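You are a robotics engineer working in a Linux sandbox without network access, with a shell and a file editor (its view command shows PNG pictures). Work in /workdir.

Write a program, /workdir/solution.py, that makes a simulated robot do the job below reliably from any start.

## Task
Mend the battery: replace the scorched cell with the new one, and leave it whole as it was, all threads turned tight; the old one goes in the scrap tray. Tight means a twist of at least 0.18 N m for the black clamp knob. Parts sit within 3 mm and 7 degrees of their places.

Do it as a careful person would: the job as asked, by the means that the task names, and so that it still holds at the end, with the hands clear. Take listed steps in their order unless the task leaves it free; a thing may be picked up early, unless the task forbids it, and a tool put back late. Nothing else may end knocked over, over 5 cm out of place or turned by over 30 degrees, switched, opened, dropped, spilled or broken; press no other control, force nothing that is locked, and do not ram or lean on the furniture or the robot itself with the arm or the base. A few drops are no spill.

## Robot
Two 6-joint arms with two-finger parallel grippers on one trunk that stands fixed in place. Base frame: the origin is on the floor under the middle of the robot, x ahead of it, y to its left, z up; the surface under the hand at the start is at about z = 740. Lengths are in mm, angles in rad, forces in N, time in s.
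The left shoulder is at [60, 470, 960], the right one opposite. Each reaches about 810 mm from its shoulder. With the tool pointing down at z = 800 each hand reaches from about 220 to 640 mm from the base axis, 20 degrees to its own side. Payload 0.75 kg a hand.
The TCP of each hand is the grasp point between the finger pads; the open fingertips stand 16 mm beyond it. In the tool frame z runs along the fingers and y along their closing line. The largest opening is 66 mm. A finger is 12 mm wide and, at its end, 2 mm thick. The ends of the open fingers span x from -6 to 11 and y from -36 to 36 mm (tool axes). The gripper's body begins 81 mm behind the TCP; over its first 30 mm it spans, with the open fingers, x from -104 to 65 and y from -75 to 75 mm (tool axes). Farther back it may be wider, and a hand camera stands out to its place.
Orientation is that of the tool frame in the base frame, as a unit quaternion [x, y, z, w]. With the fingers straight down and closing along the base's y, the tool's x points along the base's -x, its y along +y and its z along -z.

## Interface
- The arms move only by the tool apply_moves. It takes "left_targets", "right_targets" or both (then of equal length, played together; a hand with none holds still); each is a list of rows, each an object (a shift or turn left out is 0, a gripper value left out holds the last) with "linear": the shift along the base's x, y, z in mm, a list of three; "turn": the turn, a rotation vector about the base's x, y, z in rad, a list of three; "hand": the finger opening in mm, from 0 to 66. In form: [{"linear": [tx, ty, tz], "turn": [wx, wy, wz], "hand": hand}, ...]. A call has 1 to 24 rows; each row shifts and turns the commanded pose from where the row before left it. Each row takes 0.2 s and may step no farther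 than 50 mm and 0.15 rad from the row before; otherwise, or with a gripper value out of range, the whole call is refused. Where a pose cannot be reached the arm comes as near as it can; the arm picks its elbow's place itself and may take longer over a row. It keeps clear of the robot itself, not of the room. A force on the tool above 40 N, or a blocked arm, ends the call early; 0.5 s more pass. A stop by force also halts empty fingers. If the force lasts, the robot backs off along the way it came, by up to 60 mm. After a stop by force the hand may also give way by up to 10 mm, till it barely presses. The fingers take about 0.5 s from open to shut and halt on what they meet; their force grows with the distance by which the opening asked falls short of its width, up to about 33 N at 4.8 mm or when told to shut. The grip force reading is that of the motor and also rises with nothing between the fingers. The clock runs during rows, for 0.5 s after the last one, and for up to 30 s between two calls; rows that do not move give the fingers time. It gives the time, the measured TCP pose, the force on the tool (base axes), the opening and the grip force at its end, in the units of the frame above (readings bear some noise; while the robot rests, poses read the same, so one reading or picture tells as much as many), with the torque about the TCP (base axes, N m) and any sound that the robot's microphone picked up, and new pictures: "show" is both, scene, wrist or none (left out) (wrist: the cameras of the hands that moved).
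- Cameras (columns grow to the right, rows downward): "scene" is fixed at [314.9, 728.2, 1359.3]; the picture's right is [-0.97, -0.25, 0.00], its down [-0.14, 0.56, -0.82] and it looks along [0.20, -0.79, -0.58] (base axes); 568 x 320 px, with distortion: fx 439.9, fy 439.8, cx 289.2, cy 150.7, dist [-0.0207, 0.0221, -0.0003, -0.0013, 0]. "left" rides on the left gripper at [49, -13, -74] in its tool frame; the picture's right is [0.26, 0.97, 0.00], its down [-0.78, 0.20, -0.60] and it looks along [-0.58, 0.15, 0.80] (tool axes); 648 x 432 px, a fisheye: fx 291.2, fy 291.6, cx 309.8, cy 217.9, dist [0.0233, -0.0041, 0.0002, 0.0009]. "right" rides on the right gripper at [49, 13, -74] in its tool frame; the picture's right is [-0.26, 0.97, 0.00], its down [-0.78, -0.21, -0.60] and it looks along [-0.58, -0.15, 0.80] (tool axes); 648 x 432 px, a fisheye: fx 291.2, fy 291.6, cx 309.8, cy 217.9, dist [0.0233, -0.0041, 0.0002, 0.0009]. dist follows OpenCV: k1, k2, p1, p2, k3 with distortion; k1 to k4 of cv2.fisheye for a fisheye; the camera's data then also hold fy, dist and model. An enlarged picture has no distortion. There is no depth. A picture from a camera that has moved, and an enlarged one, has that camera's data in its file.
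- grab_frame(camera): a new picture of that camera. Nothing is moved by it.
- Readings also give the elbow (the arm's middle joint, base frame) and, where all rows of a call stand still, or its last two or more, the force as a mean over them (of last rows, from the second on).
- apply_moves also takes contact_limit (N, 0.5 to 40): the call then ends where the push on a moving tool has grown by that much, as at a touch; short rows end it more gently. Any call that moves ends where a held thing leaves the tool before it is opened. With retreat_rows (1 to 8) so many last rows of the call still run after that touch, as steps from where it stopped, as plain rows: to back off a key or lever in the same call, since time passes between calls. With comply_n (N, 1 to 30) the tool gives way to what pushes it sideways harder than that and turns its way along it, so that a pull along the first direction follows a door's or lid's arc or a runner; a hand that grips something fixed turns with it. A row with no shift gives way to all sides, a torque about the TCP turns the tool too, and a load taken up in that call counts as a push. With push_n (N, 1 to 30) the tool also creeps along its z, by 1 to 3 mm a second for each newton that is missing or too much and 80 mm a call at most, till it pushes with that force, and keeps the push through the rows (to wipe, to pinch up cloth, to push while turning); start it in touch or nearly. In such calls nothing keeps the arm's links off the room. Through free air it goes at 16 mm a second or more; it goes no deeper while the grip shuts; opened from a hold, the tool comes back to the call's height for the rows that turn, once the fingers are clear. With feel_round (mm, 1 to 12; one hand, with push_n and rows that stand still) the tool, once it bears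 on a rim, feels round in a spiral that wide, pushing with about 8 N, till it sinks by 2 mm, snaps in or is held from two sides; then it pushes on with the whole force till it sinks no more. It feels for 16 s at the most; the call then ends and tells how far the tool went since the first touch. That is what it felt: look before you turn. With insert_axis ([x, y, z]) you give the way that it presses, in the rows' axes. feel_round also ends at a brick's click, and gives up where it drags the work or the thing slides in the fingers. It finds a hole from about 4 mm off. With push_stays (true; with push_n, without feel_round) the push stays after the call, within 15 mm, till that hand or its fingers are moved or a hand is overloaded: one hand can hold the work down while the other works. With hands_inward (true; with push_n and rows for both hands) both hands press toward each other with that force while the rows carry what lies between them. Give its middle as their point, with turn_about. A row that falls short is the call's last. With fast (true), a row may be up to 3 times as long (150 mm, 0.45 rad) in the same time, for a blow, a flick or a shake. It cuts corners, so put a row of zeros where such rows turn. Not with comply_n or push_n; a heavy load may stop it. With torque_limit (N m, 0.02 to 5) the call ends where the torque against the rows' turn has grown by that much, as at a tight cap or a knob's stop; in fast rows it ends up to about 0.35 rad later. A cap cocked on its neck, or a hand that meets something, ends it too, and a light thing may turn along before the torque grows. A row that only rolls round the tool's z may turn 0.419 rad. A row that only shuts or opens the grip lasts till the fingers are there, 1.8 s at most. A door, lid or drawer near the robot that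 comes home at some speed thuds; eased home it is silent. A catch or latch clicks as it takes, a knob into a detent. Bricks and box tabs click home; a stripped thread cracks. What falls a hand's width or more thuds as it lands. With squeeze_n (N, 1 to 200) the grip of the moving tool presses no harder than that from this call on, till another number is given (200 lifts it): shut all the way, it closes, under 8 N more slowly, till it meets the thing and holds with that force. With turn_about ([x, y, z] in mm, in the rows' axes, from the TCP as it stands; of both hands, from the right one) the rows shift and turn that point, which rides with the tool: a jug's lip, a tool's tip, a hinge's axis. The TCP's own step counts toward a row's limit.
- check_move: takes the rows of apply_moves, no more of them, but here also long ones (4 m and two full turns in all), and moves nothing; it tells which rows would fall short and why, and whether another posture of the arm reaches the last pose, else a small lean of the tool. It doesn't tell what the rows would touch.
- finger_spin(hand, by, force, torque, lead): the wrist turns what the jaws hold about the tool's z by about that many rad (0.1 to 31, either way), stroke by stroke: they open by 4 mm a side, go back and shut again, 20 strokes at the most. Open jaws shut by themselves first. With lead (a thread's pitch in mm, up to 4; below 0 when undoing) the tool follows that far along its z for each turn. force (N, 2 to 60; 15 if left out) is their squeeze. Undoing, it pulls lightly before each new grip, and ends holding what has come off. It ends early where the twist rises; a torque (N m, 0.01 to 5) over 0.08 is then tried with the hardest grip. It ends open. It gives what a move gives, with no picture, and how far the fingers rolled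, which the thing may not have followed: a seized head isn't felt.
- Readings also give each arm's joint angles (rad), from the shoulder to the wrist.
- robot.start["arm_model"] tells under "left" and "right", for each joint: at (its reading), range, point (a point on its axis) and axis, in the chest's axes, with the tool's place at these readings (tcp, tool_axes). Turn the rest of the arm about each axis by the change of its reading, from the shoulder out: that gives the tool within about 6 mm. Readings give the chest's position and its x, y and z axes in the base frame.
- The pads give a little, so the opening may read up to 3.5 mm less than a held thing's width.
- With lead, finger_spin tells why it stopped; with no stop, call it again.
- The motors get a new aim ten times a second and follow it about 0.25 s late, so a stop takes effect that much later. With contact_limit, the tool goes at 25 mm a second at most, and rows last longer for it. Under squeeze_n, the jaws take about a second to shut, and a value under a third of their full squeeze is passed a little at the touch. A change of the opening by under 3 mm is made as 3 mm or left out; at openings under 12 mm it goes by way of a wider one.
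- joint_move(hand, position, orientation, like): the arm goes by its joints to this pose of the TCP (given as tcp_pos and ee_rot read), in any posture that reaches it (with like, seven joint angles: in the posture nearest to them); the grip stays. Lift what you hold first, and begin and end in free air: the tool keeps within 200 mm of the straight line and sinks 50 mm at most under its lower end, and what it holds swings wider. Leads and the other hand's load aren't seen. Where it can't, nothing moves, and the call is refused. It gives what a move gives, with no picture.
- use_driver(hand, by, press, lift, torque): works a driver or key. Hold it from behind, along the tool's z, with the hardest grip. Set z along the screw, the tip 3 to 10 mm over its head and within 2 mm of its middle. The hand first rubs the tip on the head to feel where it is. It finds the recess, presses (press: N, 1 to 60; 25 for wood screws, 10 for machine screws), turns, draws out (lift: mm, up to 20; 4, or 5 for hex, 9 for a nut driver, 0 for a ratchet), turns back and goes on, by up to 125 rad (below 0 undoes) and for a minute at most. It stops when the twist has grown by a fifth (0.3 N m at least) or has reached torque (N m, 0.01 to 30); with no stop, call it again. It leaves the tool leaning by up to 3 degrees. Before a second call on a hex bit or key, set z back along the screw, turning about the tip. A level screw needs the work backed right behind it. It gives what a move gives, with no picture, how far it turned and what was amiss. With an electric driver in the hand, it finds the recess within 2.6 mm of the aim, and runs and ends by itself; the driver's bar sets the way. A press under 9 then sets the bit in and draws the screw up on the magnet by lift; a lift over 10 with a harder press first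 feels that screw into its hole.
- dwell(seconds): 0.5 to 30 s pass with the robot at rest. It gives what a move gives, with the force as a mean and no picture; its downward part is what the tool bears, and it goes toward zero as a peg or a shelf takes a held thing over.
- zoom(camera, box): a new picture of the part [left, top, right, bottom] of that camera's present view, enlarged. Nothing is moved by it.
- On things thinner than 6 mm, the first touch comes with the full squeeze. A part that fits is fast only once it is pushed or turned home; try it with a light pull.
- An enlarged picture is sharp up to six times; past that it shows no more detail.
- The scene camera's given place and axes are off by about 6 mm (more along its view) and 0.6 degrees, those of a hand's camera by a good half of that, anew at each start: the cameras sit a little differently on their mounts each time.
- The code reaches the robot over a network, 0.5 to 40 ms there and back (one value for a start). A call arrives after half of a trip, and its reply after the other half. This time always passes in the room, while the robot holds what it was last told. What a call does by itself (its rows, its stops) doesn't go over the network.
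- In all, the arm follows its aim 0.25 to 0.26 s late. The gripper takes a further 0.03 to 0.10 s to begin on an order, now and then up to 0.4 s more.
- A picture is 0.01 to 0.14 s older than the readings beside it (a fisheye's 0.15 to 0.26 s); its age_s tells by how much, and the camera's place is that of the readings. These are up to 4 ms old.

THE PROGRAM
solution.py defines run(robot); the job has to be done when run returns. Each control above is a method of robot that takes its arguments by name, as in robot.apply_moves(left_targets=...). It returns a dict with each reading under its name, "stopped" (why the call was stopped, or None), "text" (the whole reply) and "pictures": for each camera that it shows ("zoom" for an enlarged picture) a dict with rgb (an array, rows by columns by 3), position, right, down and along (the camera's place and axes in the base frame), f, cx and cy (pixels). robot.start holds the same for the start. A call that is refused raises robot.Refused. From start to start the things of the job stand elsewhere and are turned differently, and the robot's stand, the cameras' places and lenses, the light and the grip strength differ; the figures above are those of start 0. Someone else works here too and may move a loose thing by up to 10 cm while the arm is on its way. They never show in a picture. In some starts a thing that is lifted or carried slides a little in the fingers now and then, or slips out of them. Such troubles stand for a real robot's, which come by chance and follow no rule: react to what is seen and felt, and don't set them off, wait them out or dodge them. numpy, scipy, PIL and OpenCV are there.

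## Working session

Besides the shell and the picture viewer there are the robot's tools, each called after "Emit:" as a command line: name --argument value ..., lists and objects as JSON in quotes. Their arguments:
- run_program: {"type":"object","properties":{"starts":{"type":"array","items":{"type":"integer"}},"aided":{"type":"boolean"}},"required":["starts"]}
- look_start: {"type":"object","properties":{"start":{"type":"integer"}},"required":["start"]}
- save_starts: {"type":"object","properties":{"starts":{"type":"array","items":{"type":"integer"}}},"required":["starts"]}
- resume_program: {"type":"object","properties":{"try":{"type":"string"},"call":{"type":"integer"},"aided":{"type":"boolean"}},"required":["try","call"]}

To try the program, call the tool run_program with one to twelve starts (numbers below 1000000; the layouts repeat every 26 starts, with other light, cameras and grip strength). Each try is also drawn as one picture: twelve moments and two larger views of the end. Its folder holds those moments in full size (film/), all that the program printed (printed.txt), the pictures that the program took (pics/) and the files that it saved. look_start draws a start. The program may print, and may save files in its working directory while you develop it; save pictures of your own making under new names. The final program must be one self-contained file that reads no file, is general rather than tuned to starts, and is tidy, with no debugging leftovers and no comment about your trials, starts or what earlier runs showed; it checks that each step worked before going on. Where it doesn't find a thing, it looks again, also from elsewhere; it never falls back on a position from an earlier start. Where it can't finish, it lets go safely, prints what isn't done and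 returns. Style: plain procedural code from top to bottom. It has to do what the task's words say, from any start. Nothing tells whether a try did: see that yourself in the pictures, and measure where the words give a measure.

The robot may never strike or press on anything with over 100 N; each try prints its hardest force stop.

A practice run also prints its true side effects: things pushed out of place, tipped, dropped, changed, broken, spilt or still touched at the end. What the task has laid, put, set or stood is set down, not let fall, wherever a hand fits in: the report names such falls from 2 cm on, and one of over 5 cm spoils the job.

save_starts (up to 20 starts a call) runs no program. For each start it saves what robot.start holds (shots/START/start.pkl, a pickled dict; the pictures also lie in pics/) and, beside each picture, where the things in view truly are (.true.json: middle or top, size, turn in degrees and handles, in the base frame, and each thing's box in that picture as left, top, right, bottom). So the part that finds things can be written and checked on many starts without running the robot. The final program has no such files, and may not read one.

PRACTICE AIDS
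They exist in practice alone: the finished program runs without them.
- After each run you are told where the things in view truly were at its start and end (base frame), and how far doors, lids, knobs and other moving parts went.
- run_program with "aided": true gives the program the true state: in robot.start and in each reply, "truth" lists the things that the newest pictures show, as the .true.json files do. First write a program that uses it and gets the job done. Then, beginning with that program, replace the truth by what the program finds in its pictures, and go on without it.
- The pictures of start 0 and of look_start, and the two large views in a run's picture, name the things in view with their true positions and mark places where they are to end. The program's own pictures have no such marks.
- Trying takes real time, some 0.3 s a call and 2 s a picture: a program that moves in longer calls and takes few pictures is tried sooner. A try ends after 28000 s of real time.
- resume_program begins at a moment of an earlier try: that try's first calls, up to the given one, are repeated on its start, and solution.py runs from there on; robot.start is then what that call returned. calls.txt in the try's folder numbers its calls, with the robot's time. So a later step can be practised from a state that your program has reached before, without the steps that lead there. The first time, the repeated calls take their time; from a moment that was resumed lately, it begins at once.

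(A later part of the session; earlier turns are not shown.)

Emit:
run_program --starts '[100,101,102,103,104,105,106,107,108,109,110,111]'

```text
start 100: the program ran to its end; ended at 599 s after 406 calls; force stops 0; side effects: none; picture: runs/039_start100/film.png
truly, at the start (base frame, mm): green cell middle [484.0, 41.0, 782.0], turned -90.0 degrees; green cell middle [456.0, 69.0, 782.0], turned -90.0 degrees; new cell middle [403.0, 191.0, 772.0], turned -157.0 degrees; blue contact lid middle [470.0, 55.0, 817.0], turned -90.0 degrees; black clamp knob middle [470.0, 55.0, 832.0], turned -90.0 degrees; scorched cell middle [456.0, 41.0, 782.0], turned -90.0 degrees; scrap top [442.0, -115.0, 744.0], turned -85.0 degrees; cell stand middle [490.0, 195.0, 750.0], turned -90.0 degrees; battery case middle [470.0, 55.0, 790.0], turned -90.0 degrees; scrap tray middle [442.0, -115.0, 754.0], turned -85.0 degrees; blue blade fuse middle [468.0, 376.0, 758.0], turned -90.0 degrees; leaflet middle [680.0, 102.0, 873.0], turned -99.0 degrees; red blade fuse middle [468.0, 428.0, 758.0], turned -90.0 degrees; orange terminal plug middle [576.0, 376.0, 757.0], turned -90.0 degrees; slotted pad middle [520.0, 428.0, 747.0], turned -90.0 degrees; brass contact ring middle [520.0, -270.0, 744.0], turned -90.0 degrees
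truly, at the end (base frame, mm): green cell middle [484.0, 69.0, 782.0], turned -90.0 degrees; green cell middle [484.0, 41.0, 782.0], turned -87.0 degrees; green cell middle [456.0, 69.0, 782.0], turned -92.0 degrees; new cell middle [456.0, 41.0, 782.0], turned -65.0 degrees; blue contact lid middle [470.0, 55.0, 817.0], turned -89.0 degrees; black clamp knob middle [470.0, 55.0, 832.0], turned -126.0 degrees; scorched cell middle [424.0, -89.0, 776.0], turned 166.0 degrees; scrap top [442.0, -115.0, 744.0], turned -85.0 degrees; blue blade fuse middle [468.0, 376.0, 758.0], turned -90.0 degrees; red blade fuse middle [468.0, 428.0, 758.0], turned -90.0 degrees; ball bearing middle [485.0, -335.0, 745.0], turned -90.0 degrees; yellow blade fuse middle [468.0, 480.0, 758.0], turned -90.0 degrees; green terminal plug middle [520.0, 376.0, 757.0], turned -90.0 degrees; ball bearing middle [485.0, -405.0, 745.0], turned -90.0 degrees; green terminal plug middle [520.0, 428.0, 757.0], turned 90.0 degrees; cell stand middle [490.0, 195.0, 750.0], turned -90.0 degrees
The battery is mended.

start 101: the program ran to its end; ended at 590 s after 377 calls; force stops 0; side effects: none; picture: runs/039_start101/film.png
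truly, at the start (base frame, mm): green cell middle [534.0, 169.0, 782.0], turned -90.0 degrees; green cell middle [506.0, 169.0, 782.0], turned -90.0 degrees; new cell middle [440.0, 400.0, 772.0], turned -148.0 degrees; blue contact lid middle [520.0, 155.0, 817.0], turned -90.0 degrees; black clamp knob middle [520.0, 155.0, 832.0], turned -90.0 degrees; scorched cell middle [506.0, 141.0, 782.0], turned -90.0 degrees; scrap top [520.0, 6.0, 744.0], turned -88.0 degrees; scrap tray middle [520.0, 6.0, 754.0], turned -88.0 degrees; cell stand middle [540.0, 295.0, 750.0], turned -90.0 degrees; battery case middle [520.0, 155.0, 790.0], turned -90.0 degrees; blue blade fuse middle [518.0, 476.0, 758.0], turned -90.0 degrees; brass contact ring middle [570.0, -170.0, 744.0], turned -90.0 degrees; ball bearing middle [535.0, -235.0, 745.0], turned -90.0 degrees; green terminal plug middle [570.0, 476.0, 757.0], turned -90.0 degrees; red blade fuse middle [518.0, 528.0, 758.0], turned -90.0 degrees
truly, at the end (base frame, mm): green cell middle [534.0, 169.0, 782.0], turned -89.0 degrees; green cell middle [534.0, 141.0, 782.0], turned -90.0 degrees; green cell middle [506.0, 169.0, 782.0], turned -91.0 degrees; new cell middle [506.0, 141.0, 782.0], turned -101.0 degrees; blue contact lid middle [520.0, 155.0, 817.0], turned -89.0 degrees; black clamp knob middle [520.0, 155.0, 832.0], turned -131.0 degrees; scorched cell middle [504.0, 38.0, 776.0], turned -180.0 degrees; scrap top [521.0, 5.0, 744.0], turned -88.0 degrees; ball bearing middle [535.0, -305.0, 745.0], turned -90.0 degrees; cell stand middle [540.0, 295.0, 750.0], turned -90.0 degrees; blue blade fuse middle [518.0, 476.0, 758.0], turned -90.0 degrees; ball bearing middle [535.0, -235.0, 745.0],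 turned -90.0 degrees; battery case middle [520.0, 155.0, 790.0], turned -90.0 degrees; red blade fuse middle [518.0, 528.0, 758.0], turned -90.0 degrees; green terminal plug middle [570.0, 476.0, 757.0], turned -90.0 degrees; slip ring rotor middle [615.0, -420.0, 804.0], turned -90.0 degrees
Mishap: the lid has slipped out of the fingers.
The battery is mended.

start 102: the program ran to its end; ended at 548 s after 357 calls; force stops 0; side effects: none; picture: runs/039_start102/film.png
truly, at the start (base frame, mm): green cell middle [534.0, 169.0, 782.0], turned -90.0 degrees; green cell middle [506.0, 169.0, 782.0], turned -90.0 degrees; new cell middle [577.0, 240.0, 772.0], turned 154.0 degrees; blue contact lid middle [520.0, 155.0, 817.0], turned -90.0 degrees; black clamp knob middle [520.0, 155.0, 832.0], turned -90.0 degrees; scrap top [540.0, 3.0, 744.0], turned -74.0 degrees; scrap tray middle [540.0, 3.0, 754.0], turned -74.0 degrees; battery case middle [520.0, 155.0, 790.0], turned -90.0 degrees; brass contact ring middle [570.0, -170.0, 744.0], turned -90.0 degrees; ball bearing middle [535.0, -235.0, 745.0], turned -90.0 degrees; cell stand middle [540.0, 295.0, 750.0], turned -90.0 degrees; blue spacer middle [645.0, -170.0, 744.0], turned -90.0 degrees; brass contact ring middle [605.0, -235.0, 744.0], turned -90.0 degrees; ball bearing middle [535.0, -305.0, 745.0], turned -90.0 degrees; blue blade fuse middle [518.0, 476.0, 758.0], turned -90.0 degrees; red blade fuse middle [518.0, 528.0, 758.0], turned -90.0 degrees
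truly, at the end (base frame, mm): green cell middle [534.0, 169.0, 782.0], turned -90.0 degrees; green cell middle [533.0, 141.0, 782.0], turned -88.0 degrees; green cell middle [506.0, 169.0, 782.0], turned -93.0 degrees; new cell middle [506.0, 141.0, 782.0], turned -141.0 degrees; blue contact lid middle [519.0, 155.0, 817.0], turned -89.0 degrees; black clamp knob middle [520.0, 155.0, 832.0], turned -138.0 degrees; scorched cell middle [519.0, 26.0, 776.0], turned -180.0 degrees; scrap top [540.0, 3.0, 744.0], turned -74.0 degrees; cell stand middle [540.0, 295.0, 750.0], turned -90.0 degrees; ball bearing middle [535.0, -305.0, 745.0], turned -90.0 degrees; blue blade fuse middle [518.0, 476.0, 758.0], turned -90.0 degrees; ball bearing middle [535.0, -235.0, 745.0], turned -90.0 degrees; battery case middle [520.0, 155.0, 790.0], turned -90.0 degrees; red blade fuse middle [518.0, 528.0, 758.0], turned -90.0 degrees; green terminal plug middle [570.0, 476.0, 757.0], turned -90.0 degrees; slip ring rotor middle [615.0, -420.0, 804.0], turned -90.0 degrees
The battery is mended.

start 103: the program ran to its end; ended at 653 s after 435 calls; force stops 0; side effects: none; picture: runs/039_start103/film.png
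truly, at the start (base frame, mm): green cell middle [506.0, 169.0, 782.0], turned -90.0 degrees; new cell middle [632.0, 98.0, 772.0], turned 22.0 degrees; blue contact lid middle [520.0, 155.0, 817.0], turned -90.0 degrees; black clamp knob middle [520.0, 155.0, 832.0], turned -90.0 degrees; scorched cell middle [506.0, 141.0, 782.0], turned -90.0 degrees; scrap top [399.0, 144.0, 744.0], turned -121.0 degrees; scrap tray middle [399.0, 144.0, 754.0], turned -121.0 degrees; battery case middle [520.0, 155.0, 790.0], turned -90.0 degrees; blue blade fuse middle [518.0, 476.0, 758.0], turned -90.0 degrees; brass contact ring middle [570.0, -170.0, 744.0], turned -90.0 degrees; cell stand middle [540.0, 295.0, 750.0], turned -90.0 degrees; ball bearing middle [535.0, -235.0, 745.0], turned -90.0 degrees; red blade fuse middle [518.0, 528.0, 758.0], turned -90.0 degrees; green terminal plug middle [570.0, 476.0, 757.0], turned -90.0 degrees; green terminal plug middle [570.0, 528.0, 757.0], turned 90.0 degrees; slotted pad middle [570.0, 528.0, 747.0], turned -90.0 degrees
truly, at the end (base frame, mm): green cell middle [534.0, 169.0, 782.0], turned -91.0 degrees; green cell middle [533.0, 141.0, 782.0], turned -87.0 degrees; green cell middle [506.0, 169.0, 782.0], turned -89.0 degrees; new cell middle [506.0, 141.0, 782.0], turned 144.0 degrees; blue contact lid middle [519.0, 155.0, 817.0], turned -90.0 degrees; black clamp knob middle [520.0, 155.0, 832.0], turned -112.0 degrees; scorched cell middle [405.0, 180.0, 776.0], turned -180.0 degrees; scrap top [400.0, 144.0, 744.0], turned -121.0 degrees; scrap tray middle [400.0, 144.0, 754.0], turned -121.0 degrees; cell stand middle [540.0, 295.0, 750.0], turned -90.0 degrees; ball bearing middle [535.0, -305.0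, 745.0], turned -90.0 degrees; blue blade fuse middle [518.0, 476.0, 758.0], turned -90.0 degrees; ball bearing middle [535.0, -235.0, 745.0], turned -90.0 degrees; battery case middle [520.0, 155.0, 790.0], turned -91.0 degrees; red blade fuse middle [518.0, 528.0, 758.0], turned -90.0 degrees; green terminal plug middle [570.0, 476.0, 757.0], turned -90.0 degrees
The battery is mended.

start 104: the program ran to its end; ended at 620 s after 412 calls; force stops 0; side effects: none; picture: runs/039_start104/film.png
truly, at the start (base frame, mm): green cell middle [534.0, 169.0, 782.0], turned -90.0 degrees; green cell middle [506.0, 169.0, 782.0], turned -90.0 degrees; new cell middle [604.0, 181.0, 772.0], turned 6.0 degrees; blue contact lid middle [520.0, 155.0, 817.0], turned -90.0 degrees; black clamp knob middle [520.0, 155.0, 832.0], turned -90.0 degrees; scorched cell middle [506.0, 141.0, 782.0], turned -90.0 degrees; scrap top [464.0, -9.0, 744.0], turned -70.0 degrees; scrap tray middle [464.0, -9.0, 754.0], turned -70.0 degrees; cell stand middle [540.0, 295.0, 750.0], turned -90.0 degrees; battery case middle [520.0, 155.0, 790.0], turned -90.0 degrees; blue blade fuse middle [518.0, 476.0, 758.0], turned -90.0 degrees; brass contact ring middle [570.0, -170.0, 744.0], turned -90.0 degrees; ball bearing middle [535.0, -235.0, 745.0], turned -90.0 degrees; green terminal plug middle [570.0, 476.0, 757.0], turned -90.0 degrees; green terminal plug middle [570.0, 528.0, 757.0], turned 90.0 degrees; orange terminal plug middle [626.0, 476.0, 757.0], turned -90.0 degrees
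truly, at the end (base frame, mm): green cell middle [534.0, 169.0, 782.0], turned -90.0 degrees; green cell middle [534.0, 141.0, 782.0], turned -89.0 degrees; green cell middle [506.0, 169.0, 782.0], turned -93.0 degrees; new cell middle [506.0, 141.0, 782.0], turned -180.0 degrees; blue contact lid middle [520.0, 155.0, 817.0], turned -90.0 degrees; black clamp knob middle [520.0, 155.0, 832.0], turned -9.0 degrees; scorched cell middle [438.0, 14.0, 776.0], turned 179.0 degrees; scrap top [463.0, -9.0, 744.0], turned -70.0 degrees; cell stand middle [540.0, 295.0, 750.0], turned -90.0 degrees; ball bearing middle [535.0, -305.0, 745.0], turned -90.0 degrees; blue blade fuse middle [518.0, 476.0, 758.0], turned -90.0 degrees; ball bearing middle [535.0, -235.0, 745.0], turned -90.0 degrees; battery case middle [520.0, 155.0, 790.0], turned -90.0 degrees; green terminal plug middle [570.0, 476.0, 757.0], turned -90.0 degrees; slip ring rotor middle [615.0, -420.0, 804.0], turned -90.0 degrees; brass contact ring middle [605.0, -305.0, 744.0], turned -90.0 degrees
The battery is mended.

start 105: the program ran to its end; ended at 645 s after 427 calls; force stops 0; side effects: none; picture: runs/039_start105/film.png
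truly, at the start (base frame, mm): green cell middle [484.0, 69.0, 782.0], turned -90.0 degrees; green cell middle [456.0, 69.0, 782.0], turned -90.0 degrees; new cell middle [426.0, 220.0, 772.0], turned -28.0 degrees; blue contact lid middle [470.0, 55.0, 817.0], turned -90.0 degrees; black clamp knob middle [470.0, 55.0, 832.0], turned -90.0 degrees; scorched cell middle [456.0, 41.0, 782.0], turned -90.0 degrees; scrap top [396.0, -99.0, 744.0], turned -107.0 degrees; scrap tray middle [396.0, -99.0, 754.0], turned -107.0 degrees; battery case middle [470.0, 55.0, 790.0], turned -90.0 degrees; cell stand middle [490.0, 195.0, 750.0], turned -90.0 degrees; brass contact ring middle [520.0, -270.0, 744.0], turned -90.0 degrees; ball bearing middle [485.0, -335.0, 745.0], turned -90.0 degrees; blue blade fuse middle [468.0, 376.0, 758.0], turned -90.0 degrees; leaflet middle [661.0, 72.0, 873.0], turned -97.0 degrees; blue spacer middle [595.0, -270.0, 744.0], turned -90.0 degrees; brass contact ring middle [555.0, -335.0, 744.0], turned -90.0 degrees
truly, at the end (base frame, mm): green cell middle [484.0, 69.0, 782.0], turned -90.0 degrees; green cell middle [483.0, 41.0, 782.0], turned -89.0 degrees; green cell middle [456.0, 69.0, 782.0], turned -91.0 degrees; new cell middle [456.0, 41.0, 782.0], turned 56.0 degrees; blue contact lid middle [469.0, 55.0, 817.0], turned -90.0 degrees; black clamp knob middle [470.0, 55.0, 832.0], turned -121.0 degrees; scorched cell middle [393.0, -67.0, 776.0], turned 167.0 degrees; scrap top [396.0, -99.0, 744.0], turned -107.0 degrees; blue blade fuse middle [468.0, 376.0, 758.0], turned -90.0 degrees; ball bearing middle [485.0, -335.0, 745.0], turned -90.0 degrees; ball bearing middle [485.0, -405.0, 745.0], turned -90.0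 degrees; green terminal plug middle [520.0, 376.0, 757.0], turned -90.0 degrees; brass contact ring middle [520.0, -270.0, 744.0], turned -90.0 degrees; cell stand middle [490.0, 195.0, 750.0], turned -90.0 degrees; slotted pad middle [520.0, 428.0, 747.0], turned -90.0 degrees; scrap tray middle [396.0, -99.0, 754.0], turned -107.0 degrees
The battery is mended.

start 106: the program ran to its end; ended at 634 s after 413 calls; force stops 0; side effects: none; picture: runs/039_start106/film.png
truly, at the start (base frame, mm): green cell middle [484.0, 119.0, 782.0], turned -90.0 degrees; green cell middle [456.0, 119.0, 782.0], turned -90.0 degrees; new cell middle [380.0, 131.0, 772.0], turned 32.0 degrees; blue contact lid middle [470.0, 105.0, 817.0], turned -90.0 degrees; black clamp knob middle [470.0, 105.0, 832.0], turned -90.0 degrees; scorched cell middle [456.0, 91.0, 782.0], turned -90.0 degrees; scrap top [352.0, -44.0, 744.0], turned 67.0 degrees; scrap tray middle [352.0, -44.0, 754.0], turned 67.0 degrees; battery case middle [470.0, 105.0, 790.0], turned -90.0 degrees; brass contact ring middle [520.0, -220.0, 744.0], turned -90.0 degrees; blue spacer middle [595.0, -220.0, 744.0], turned -90.0 degrees; cell stand middle [490.0, 245.0, 750.0], turned -90.0 degrees; ball bearing middle [485.0, -355.0, 745.0], turned -90.0 degrees; red spacer middle [625.0, -285.0, 744.0], turned -90.0 degrees; blue blade fuse middle [468.0, 426.0, 758.0], turned -90.0 degrees
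truly, at the end (base frame, mm): green cell middle [484.0, 119.0, 782.0], turned -90.0 degrees; green cell middle [483.0, 91.0, 782.0], turned -92.0 degrees; green cell middle [456.0, 119.0, 782.0], turned -91.0 degrees; new cell middle [456.0, 91.0, 782.0], turned 127.0 degrees; blue contact lid middle [469.0, 105.0, 817.0], turned -91.0 degrees; black clamp knob middle [470.0, 105.0, 832.0], turned -111.0 degrees; scorched cell middle [350.0, -8.0, 776.0], turned 164.0 degrees; scrap top [352.0, -44.0, 744.0], turned 67.0 degrees; ball bearing middle [485.0, -355.0, 745.0], turned -90.0 degrees; ball bearing middle [485.0, -285.0, 745.0], turned -90.0 degrees; cell stand middle [490.0, 245.0, 750.0], turned -90.0 degrees; green terminal plug middle [520.0, 426.0, 757.0], turned -90.0 degrees; brass contact ring middle [520.0, -220.0, 744.0], turned -90.0 degrees; yellow blade fuse middle [468.0, 530.0, 758.0], turned -90.0 degrees; brass contact ring middle [555.0, -355.0, 744.0], turned -90.0 degrees; brass contact ring middle [555.0, -285.0, 744.0], turned -90.0 degrees
The battery is mended.

start 107: the program ran to its end; ended at 621 s after 408 calls; force stops 0; side effects: none; picture: runs/039_start107/film.png
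truly, at the start (base frame, mm): green cell middle [484.0, 119.0, 782.0], turned -90.0 degrees; green cell middle [484.0, 91.0, 782.0], turned -90.0 degrees; green cell middle [456.0, 119.0, 782.0], turned -90.0 degrees; new cell middle [311.0, 48.0, 772.0], turned -125.0 degrees; blue contact lid middle [470.0, 105.0, 817.0], turned -90.0 degrees; black clamp knob middle [470.0, 105.0, 832.0], turned -90.0 degrees; scorched cell middle [456.0, 91.0, 782.0], turned -90.0 degrees; scrap top [448.0, -64.0, 744.0], turned -96.0 degrees; cell stand middle [490.0, 245.0, 750.0], turned -90.0 degrees; battery case middle [470.0, 105.0, 790.0], turned -90.0 degrees; blue blade fuse middle [468.0, 426.0, 758.0], turned -90.0 degrees; green terminal plug middle [520.0, 426.0, 757.0], turned -90.0 degrees; red blade fuse middle [468.0, 478.0, 758.0], turned -90.0 degrees; scrap tray middle [448.0, -64.0, 754.0], turned -96.0 degrees; orange terminal plug middle [576.0, 426.0, 757.0], turned -90.0 degrees; green terminal plug middle [520.0, 478.0, 757.0], turned 90.0 degrees
truly, at the end (base frame, mm): green cell middle [484.0, 119.0, 782.0], turned -90.0 degrees; green cell middle [484.0, 91.0, 782.0], turned -88.0 degrees; green cell middle [456.0, 119.0, 782.0], turned -89.0 degrees; new cell middle [456.0, 91.0, 782.0], turned 74.0 degrees; blue contact lid middle [470.0, 105.0, 817.0], turned -180.0 degrees; black clamp knob middle [470.0, 105.0, 832.0], turned -107.0 degrees; scorched cell middle [440.0, -30.0, 776.0], turned -179.0 degrees; scrap top [448.0, -64.0, 744.0], turned -96.0 degrees; ball bearing middle [485.0, -355.0, 745.0], turned -90.0 degrees; blue blade fuse middle [468.0, 426.0, 758.0], turned -90.0 degrees; ball bearing middle [485.0, -285.0,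 745.0], turned -90.0 degrees; cell stand middle [490.0, 245.0, 750.0], turned -90.0 degrees; red blade fuse middle [468.0, 478.0, 758.0], turned -90.0 degrees; green terminal plug middle [520.0, 426.0, 757.0], turned -90.0 degrees; brass contact ring middle [520.0, -220.0, 744.0], turned -90.0 degrees; brass contact ring middle [555.0, -355.0, 744.0], turned -90.0 degrees
The battery is mended.

start 108: the program ran to its end; ended at 612 s after 392 calls; force stops 0; side effects: none; picture: runs/039_start108/film.png
truly, at the start (base frame, mm): green cell middle [534.0, 119.0, 782.0], turned -90.0 degrees; green cell middle [506.0, 119.0, 782.0], turned -90.0 degrees; new cell middle [430.0, 109.0, 772.0], turned 162.0 degrees; blue contact lid middle [520.0, 105.0, 817.0], turned -90.0 degrees; black clamp knob middle [520.0, 105.0, 832.0], turned -90.0 degrees; scorched cell middle [506.0, 91.0, 782.0], turned -90.0 degrees; scrap top [413.0, -2.0, 744.0], turned -111.0 degrees; scrap tray middle [413.0, -2.0, 754.0], turned -111.0 degrees; battery case middle [520.0, 105.0, 790.0], turned -90.0 degrees; cell stand middle [540.0, 245.0, 750.0], turned -90.0 degrees; brass contact ring middle [570.0, -220.0, 744.0], turned -90.0 degrees; ball bearing middle [535.0, -285.0, 745.0], turned -90.0 degrees; green terminal plug middle [570.0, 426.0, 757.0], turned -90.0 degrees; red blade fuse middle [518.0, 478.0, 758.0], turned -90.0 degrees; blue spacer middle [645.0, -220.0, 744.0], turned -90.0 degrees; orange terminal plug middle [626.0, 426.0, 757.0], turned -90.0 degrees
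truly, at the end (base frame, mm): green cell middle [534.0, 119.0, 782.0], turned -90.0 degrees; green cell middle [534.0, 91.0, 782.0], turned -89.0 degrees; green cell middle [506.0, 119.0, 782.0], turned -88.0 degrees; new cell middle [506.0, 91.0, 782.0], turned -108.0 degrees; blue contact lid middle [520.0, 105.0, 817.0], turned -89.0 degrees; black clamp knob middle [520.0, 105.0, 832.0], turned -113.0 degrees; scorched cell middle [410.0, 32.0, 776.0], turned 173.0 degrees; scrap top [413.0, -2.0, 744.0], turned -111.0 degrees; ball bearing middle [535.0, -355.0, 745.0], turned -90.0 degrees; ball bearing middle [535.0, -285.0, 745.0], turned -90.0 degrees; cell stand middle [540.0, 245.0, 750.0], turned -90.0 degrees; green terminal plug middle [570.0, 426.0, 757.0], turned -90.0 degrees; brass contact ring middle [570.0, -220.0, 744.0], turned -90.0 degrees; battery case middle [520.0, 105.0, 790.0], turned -90.0 degrees; slotted pad middle [570.0, 478.0, 747.0], turned -90.0 degrees; brass contact ring middle [605.0, -355.0, 744.0], turned -90.0 degrees
The battery is mended.

start 109: the program ran to its end; ended at 577 s after 377 calls; force stops 0; side effects: none; picture: runs/039_start109/film.png
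truly, at the start (base frame, mm): green cell middle [484.0, -81.0, 782.0], turned -90.0 degrees; green cell middle [456.0, -81.0, 782.0], turned -90.0 degrees; new cell middle [397.0, 61.0, 772.0], turned -177.0 degrees; blue contact lid middle [470.0, -95.0, 817.0], turned -90.0 degrees; black clamp knob middle [470.0, -95.0, 832.0], turned -90.0 degrees; scorched cell middle [456.0, -109.0, 782.0], turned -90.0 degrees; scrap top [596.0, -100.0, 744.0], turned 85.0 degrees; cell stand middle [490.0, 45.0, 750.0], turned -90.0 degrees; blue blade fuse middle [468.0, 226.0, 758.0], turned -90.0 degrees; battery case middle [470.0, -95.0, 790.0], turned -90.0 degrees; green terminal plug middle [520.0, 226.0, 757.0], turned -90.0 degrees; red blade fuse middle [468.0, 278.0, 758.0], turned -90.0 degrees; green terminal plug middle [520.0, 278.0, 757.0], turned 90.0 degrees; orange terminal plug middle [576.0, 226.0, 757.0], turned -90.0 degrees; slotted pad middle [520.0, 278.0, 747.0], turned -90.0 degrees; yellow blade fuse middle [468.0, 330.0, 758.0], turned -90.0 degrees
truly, at the end (base frame, mm): green cell middle [484.0, -81.0, 782.0], turned -90.0 degrees; green cell middle [484.0, -109.0, 782.0], turned -90.0 degrees; green cell middle [456.0, -81.0, 782.0], turned -90.0 degrees; new cell middle [456.0, -109.0, 782.0], turned 177.0 degrees; blue contact lid middle [470.0, -95.0, 817.0], turned -90.0 degrees; black clamp knob middle [470.0, -95.0, 832.0], turned -119.0 degrees; scorched cell middle [579.0, -130.0, 776.0], turned -92.0 degrees; scrap top [597.0, -100.0, 744.0], turned 85.0 degrees; yellow blade fuse middle [468.0, 330.0, 758.0], turned -90.0 degrees; red blade fuse middle [468.0, 278.0, 758.0], turned -90.0 degrees; blue blade fuse middle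 [468.0, 226.0, 758.0], turned -90.0 degrees; green terminal plug middle [520.0, 330.0, 757.0], turned -90.0 degrees; green terminal plug middle [520.0, 278.0, 757.0], turned 90.0 degrees; slotted pad middle [520.0, 278.0, 747.0], turned -90.0 degrees; green terminal plug middle [520.0, 226.0, 757.0], turned -90.0 degrees; brass contact ring middle [520.0, -420.0, 744.0], turned -90.0 degrees
The battery is mended.

start 110: the program ran to its end; ended at 567 s after 363 calls; force stops 0; side effects: none; picture: runs/039_start110/film.png
truly, at the start (base frame, mm): green cell middle [484.0, 119.0, 782.0], turned -90.0 degrees; green cell middle [456.0, 119.0, 782.0], turned -90.0 degrees; new cell middle [545.0, 260.0, 772.0], turned -169.0 degrees; blue contact lid middle [470.0, 105.0, 817.0], turned -90.0 degrees; black clamp knob middle [470.0, 105.0, 832.0], turned -90.0 degrees; scorched cell middle [456.0, 91.0, 782.0], turned -90.0 degrees; scrap top [497.0, -65.0, 744.0], turned -87.0 degrees; scrap tray middle [497.0, -65.0, 754.0], turned -87.0 degrees; cell stand middle [490.0, 245.0, 750.0], turned -90.0 degrees; battery case middle [470.0, 105.0, 790.0], turned -90.0 degrees; brass contact ring middle [520.0, -220.0, 744.0], turned -90.0 degrees; blue blade fuse middle [468.0, 426.0, 758.0], turned -90.0 degrees; ball bearing middle [485.0, -285.0, 745.0], turned -90.0 degrees; green terminal plug middle [520.0, 426.0, 757.0], turned -90.0 degrees; blue spacer middle [595.0, -220.0, 744.0], turned -90.0 degrees; brass contact ring middle [555.0, -285.0, 744.0], turned -90.0 degrees
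truly, at the end (base frame, mm): green cell middle [484.0, 119.0, 782.0], turned -90.0 degrees; green cell middle [484.0, 91.0, 782.0], turned -87.0 degrees; green cell middle [456.0, 119.0, 782.0], turned -88.0 degrees; new cell middle [456.0, 91.0, 782.0], turned -111.0 degrees; blue contact lid middle [469.0, 105.0, 817.0], turned -90.0 degrees; black clamp knob middle [470.0, 105.0, 832.0], turned -121.0 degrees; scorched cell middle [481.0, -36.0, 776.0], turned 179.0 degrees; scrap top [497.0, -65.0, 744.0], turned -87.0 degrees; ball bearing middle [485.0, -355.0, 745.0], turned -90.0 degrees; ball bearing middle [485.0, -285.0, 745.0], turned -90.0 degrees; cell stand middle [490.0, 245.0, 750.0], turned -90.0 degrees; green terminal plug middle [520.0, 426.0, 757.0], turned -90.0 degrees; brass contact ring middle [520.0, -220.0, 744.0], turned -90.0 degrees; yellow blade fuse middle [468.0, 530.0, 758.0], turned -90.0 degrees; brass contact ring middle [555.0, -355.0, 744.0], turned -90.0 degrees; brass contact ring middle [555.0, -285.0, 744.0], turned -90.0 degrees
The battery is mended.

start 111: the program ran to its end; ended at 586 s after 388 calls; force stops 0; side effects: none; picture: runs/039_start111/film.png
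truly, at the start (base frame, mm): green cell middle [484.0, 69.0, 782.0], turned -90.0 degrees; green cell middle [456.0, 69.0, 782.0], turned -90.0 degrees; new cell middle [349.0, 148.0, 772.0], turned 72.0 degrees; blue contact lid middle [470.0, 55.0, 817.0], turned -90.0 degrees; black clamp knob middle [470.0, 55.0, 832.0], turned -90.0 degrees; scorched cell middle [456.0, 41.0, 782.0], turned -90.0 degrees; scrap top [317.0, -2.0, 744.0], turned 1.0 degrees; blue blade fuse middle [468.0, 376.0, 758.0], turned -90.0 degrees; cell stand middle [490.0, 195.0, 750.0], turned -90.0 degrees; green terminal plug middle [520.0, 376.0, 757.0], turned -90.0 degrees; red blade fuse middle [468.0, 428.0, 758.0], turned -90.0 degrees; scrap tray middle [317.0, -2.0, 754.0], turned 1.0 degrees; green terminal plug middle [520.0, 428.0, 757.0], turned 90.0 degrees; orange terminal plug middle [576.0, 376.0, 757.0], turned -90.0 degrees; slotted pad middle [520.0, 428.0, 747.0], turned -90.0 degrees; yellow blade fuse middle [468.0, 480.0, 758.0], turned -90.0 degrees
truly, at the end (base frame, mm): green cell middle [484.0, 69.0, 782.0], turned -90.0 degrees; green cell middle [483.0, 41.0, 782.0], turned -90.0 degrees; green cell middle [456.0, 69.0, 782.0], turned -90.0 degrees; new cell middle [456.0, 41.0, 782.0], turned 169.0 degrees; blue contact lid middle [470.0, 55.0, 817.0], turned -88.0 degrees; black clamp knob middle [470.0, 55.0, 832.0], turned -132.0 degrees; scorched cell middle [285.0, 12.0, 776.0], turned 165.0 degrees; scrap top [317.0, -2.0, 744.0], turned 1.0 degrees; blue blade fuse middle [468.0, 376.0, 758.0], turned -90.0 degrees; red blade fuse middle [468.0, 428.0, 758.0], turned -90.0 degrees; ball bearing middle [485.0, -335.0, 745.0], turned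 -90.0 degrees; ball bearing middle [485.0, -405.0, 745.0], turned -90.0 degrees; green terminal plug middle [520.0, 376.0, 757.0], turned -90.0 degrees; yellow blade fuse middle [468.0, 480.0, 758.0], turned -90.0 degrees; cell stand middle [490.0, 195.0, 750.0], turned -90.0 degrees; green terminal plug middle [520.0, 428.0, 757.0], turned 90.0 degrees
The battery is mended.
```

View /workdir/runs/039_start107/film.png

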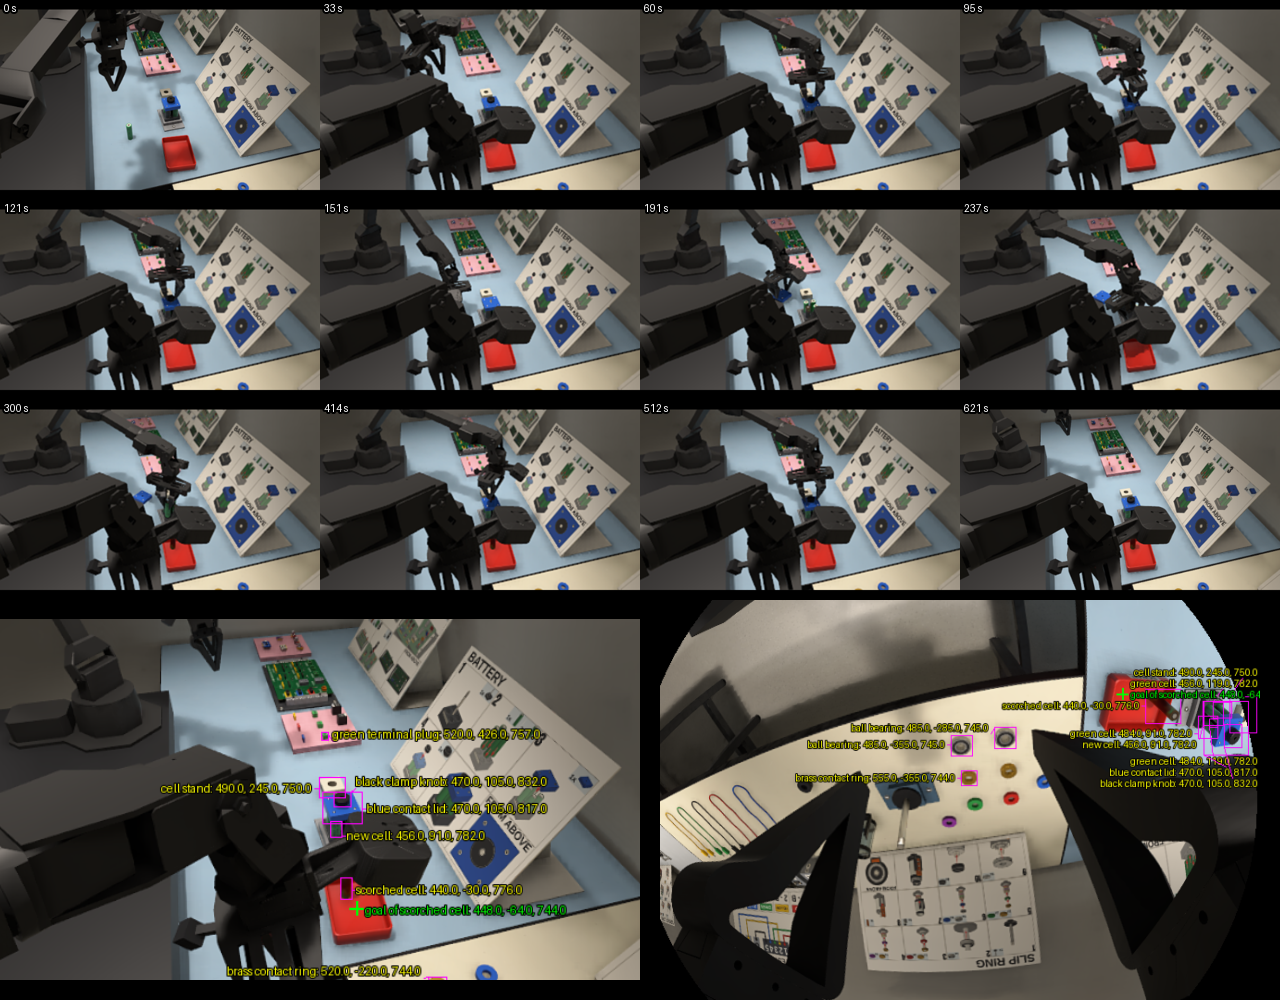

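```bash
cd /workdir; ls runs/039_start107/pics | grep png | tr '\n' ' '; cat dev/mont.py; cat dev/show.py | head -40
```

```text
000_left.png 000_right.png 000_scene.png 001_zoom.png 004_zoom.png 009_zoom.png 010_zoom.png 013_zoom.png 015_zoom.png 018_zoom.png 020_zoom.png 023_zoom.png 024_zoom.png 025_zoom.png 026_zoom.png 029_zoom.png 030_zoom.png 031_zoom.png 033_zoom.png 037_zoom.png 039_zoom.png 049_zoom.png 056_zoom.png 062_zoom.png 068_zoom.png 075_zoom.png 083_zoom.png 092_zoom.png 099_zoom.png 110_zoom.png 112_zoom.png 117_zoom.png 119_zoom.png 130_zoom.png 132_zoom.png 134_zoom.png 143_zoom.png 147_zoom.png 149_zoom.png 161_zoom.png 163_zoom.png 165_zoom.png 167_zoom.png 180_zoom.png 185_zoom.png 187_zoom.png 189_zoom.png 190_zoom.png 206_zoom.png 209_zoom.png 211_zoom.png 214_zoom.png 219_zoom.png 223_zoom.png 231_zoom.png 252_zoom.png 253_zoom.png 255_zoom.png 257_zoom.png 260_zoom.png 269_zoom.png 271_zoom.png 273_zoom.png 296_zoom.png 297_zoom.png 299_zoom.png 301_zoom.png 304_zoom.png 318_zoom.png 320_zoom.png 324_zoom.png 331_zoom.png 333_zoom.png 350_zoom.png 358_zoom.png 365_zoom.png 373_zoom.png 385_zoom.png 393_zoom.png 398_zoom.png 403_zoom.png 410_zoom.png 421_zoom.png 429_zoom.png 438_zoom.png 448_zoom.png 453_zoom.png 454_zoom.png import sys
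from PIL import Image,ImageDraw
def mont(files,cols,size,out='/workdir/pics/m.png'):
    ims=[Image.open(f).convert('RGB') if isinstance(f,str) else Image.fromarray(f) for f in files]
    h=max(int(size*i.height/i.width) for i in ims)
    W=Image.new('RGB',(size*cols,h*((len(ims)+cols-1)//cols)))
    for k,(i,f) in enumerate(zip(ims,files)):
        i=i.resize((size,int(size*i.height/i.width)),Image.LANCZOS)
        ImageDraw.Draw(i).text((3,3),'/'.join(f.split('/')[-3::2]) if isinstance(f,str) else str(k),fill='yellow')
        W.paste(i,(size*(k%cols),h*(k//cols)))
    W.save(out)
if __name__=='__main__': mont(sys.argv[3:],int(sys.argv[1]),int(sys.argv[2]))
"""show.py run k1 k2 ... : overlays of fits"""
import sys,pickle,glob
sys.path.insert(0,'/workdir/dev')
exec(''.join(open(f).read() for f in sorted(glob.glob('/workdir/dev/p[0-6]_*.py'))))
from mont import mont
np.set_printoptions(precision=2,suppress=True,linewidth=200)
def loadrun(r): return pickle.load(open(glob.glob(f'/workdir/runs/{r.replace(":","_start")}/dbg.pkl')[0],'rb'))
def picture(D,n,blind=None):
    p=dict(D['snaps'][n]);p['rgb']=cv2.imdecode(p['png'],1);p['n']=n
    p['tone']=cv2.GaussianBlur((255*((p['rgb']+8.)/263)**0.6).astype(np.float32),(0,0),0.8)
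    sh=p['rgb'].shape[:2]
    p['blind']=np.zeros(sh,bool) if blind is None else np.unpackbits(blind)[:sh[0]*sh[1]].reshape(sh)>0
    return p
def overlay(pic,shape,guess,T,text=''):
    im=(255*(pic['rgb']/255.)**0.6).astype(np.uint8);im[pic['blind'],0]=np.minimum(im[pic['blind'],0],220)+25
    for TT,col in((guess,(255,0,255)),(T,(255,255,0))):
        if TT is None: continue
        for u in edge_points(pic,shape,TT,max(1.5,7*TT[2,3]/pic['f'])*(2 if TT is guess else 1))[1]: cv2.circle(im,tuple(np.round(u*16).astype(int)),10,col,-1,cv2.LINE_AA,4)
    cv2.putText(im,text,(30,20),0,.6,(255,0,0),2);return im
if __name__=='__main__':
    ims=[];size=560
    for a in sys.argv[1:]:
        if ':' in a: D=loadrun(a);continue
        if a[0]=='s': size=int(a[1:]);continue
        if a[0]=='n': ims.append(overlay(picture(D,int(a[1:])),None,None,None,a));continue
        f=D['fits'][int(a)];ims.append(overlay(picture(D,f['n'],f['blind']),f['shape'],f['guess'],f['T'],f"{a} call {f['n']} {f['name']} {f['s']:.2f}"))
    mont(ims,min(len(ims),1700//size),size)
```

```bash
cd /workdir && python3 dev/mont.py 3 560 $(for n in 037 130 163 252 297 448; do echo runs/039_start107/pics/${n}_zoom.png; done)
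```

```text
(no output)
```

View /workdir/pics/m.png

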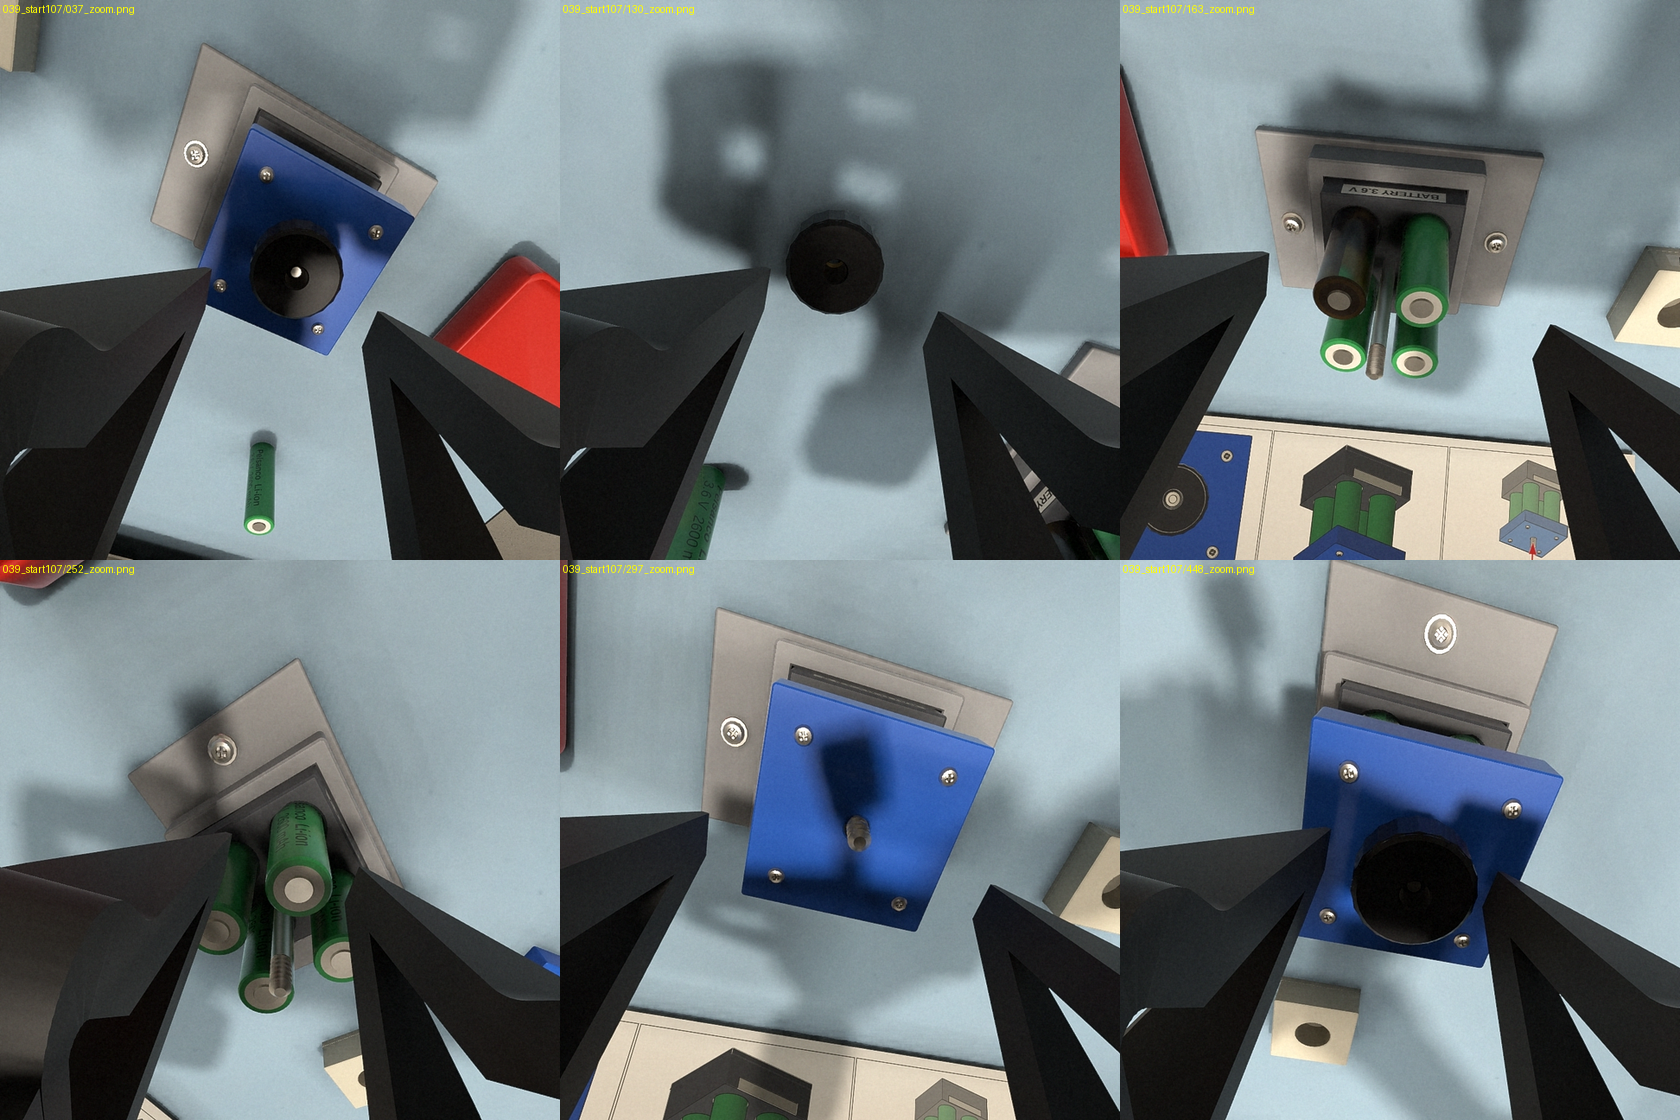

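```bash
cd /workdir && for s in 90 96; do echo == $s; grep -v '^$' runs/038_start$s/printed.txt | awk '/fake slip old cell/{f=1} /^>> fit_cell/{if(f)exit} f' | grep -v -E '^ +(error|st |fit |go_exactly)' | sed 's/ ax .*//' | cut -c1-120; done; grep -l "old cell has slipped" runs/*/printed.txt | tr '\n' ' '
```

```text
== 90
!! fake slip old cell 260 [ -77. -111.   44.]
Mishap: the old cell has slipped out of the fingers.
>> recover ['left', 'old cell'] call 262 t 407.6 real 589
  rise [40] 263+1 ->  [ -74.2 -114.1  139. ]
>> find ['left', 'old cell'] call 264 t 411.3 real 591
  travel [66] 264+2 ->  [-120.   -58.7  158. ]
  spot ['old cell'] 266+3 -> True [-120.   -58.7  158. ]
     at [448.62  -9.7  739.73] 10 lean 0
>> scrap_cell ['left'] call 269 t 414.4 real 604
>> remove_cell ['left'] call 269 t 414.4 real 604
== 96
!! fake slip old cell 156 [ -57. -166.   42.]
Mishap: the old cell has slipped out of the fingers.
>> recover ['left', 'old cell'] call 158 t 235.2 real 380
  rise [40] 159+1 ->  [ -56.1 -170.8  143. ]
>> find ['left', 'old cell'] call 160 t 239.0 real 382
  travel [66] 160+2 ->  [ -96.4 -105.   156.1]
  spot ['old cell'] 162+4 -> False [ -96.4 -105.   156.1]
  travel [66] 166+1 ->  [-126.6 -155.6  166.7]
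  spot ['old cell'] 167+2 -> True [-126.6 -155.6  166.7]
     at [411.49 -61.38 739.7 ] 13 lean 0
>> scrap_cell ['left'] call 169 t 254.4 real 412
>> remove_cell ['left'] call 169 t 254.4 real 412
runs/031_start76/printed.txt runs/031_start77/printed.txt runs/034_start85/printed.txt runs/034_start86/printed.txt runs/038_start86/printed.txt runs/038_start90/printed.txt runs/038_start93/printed.txt runs/038_start96/printed.txt 
```

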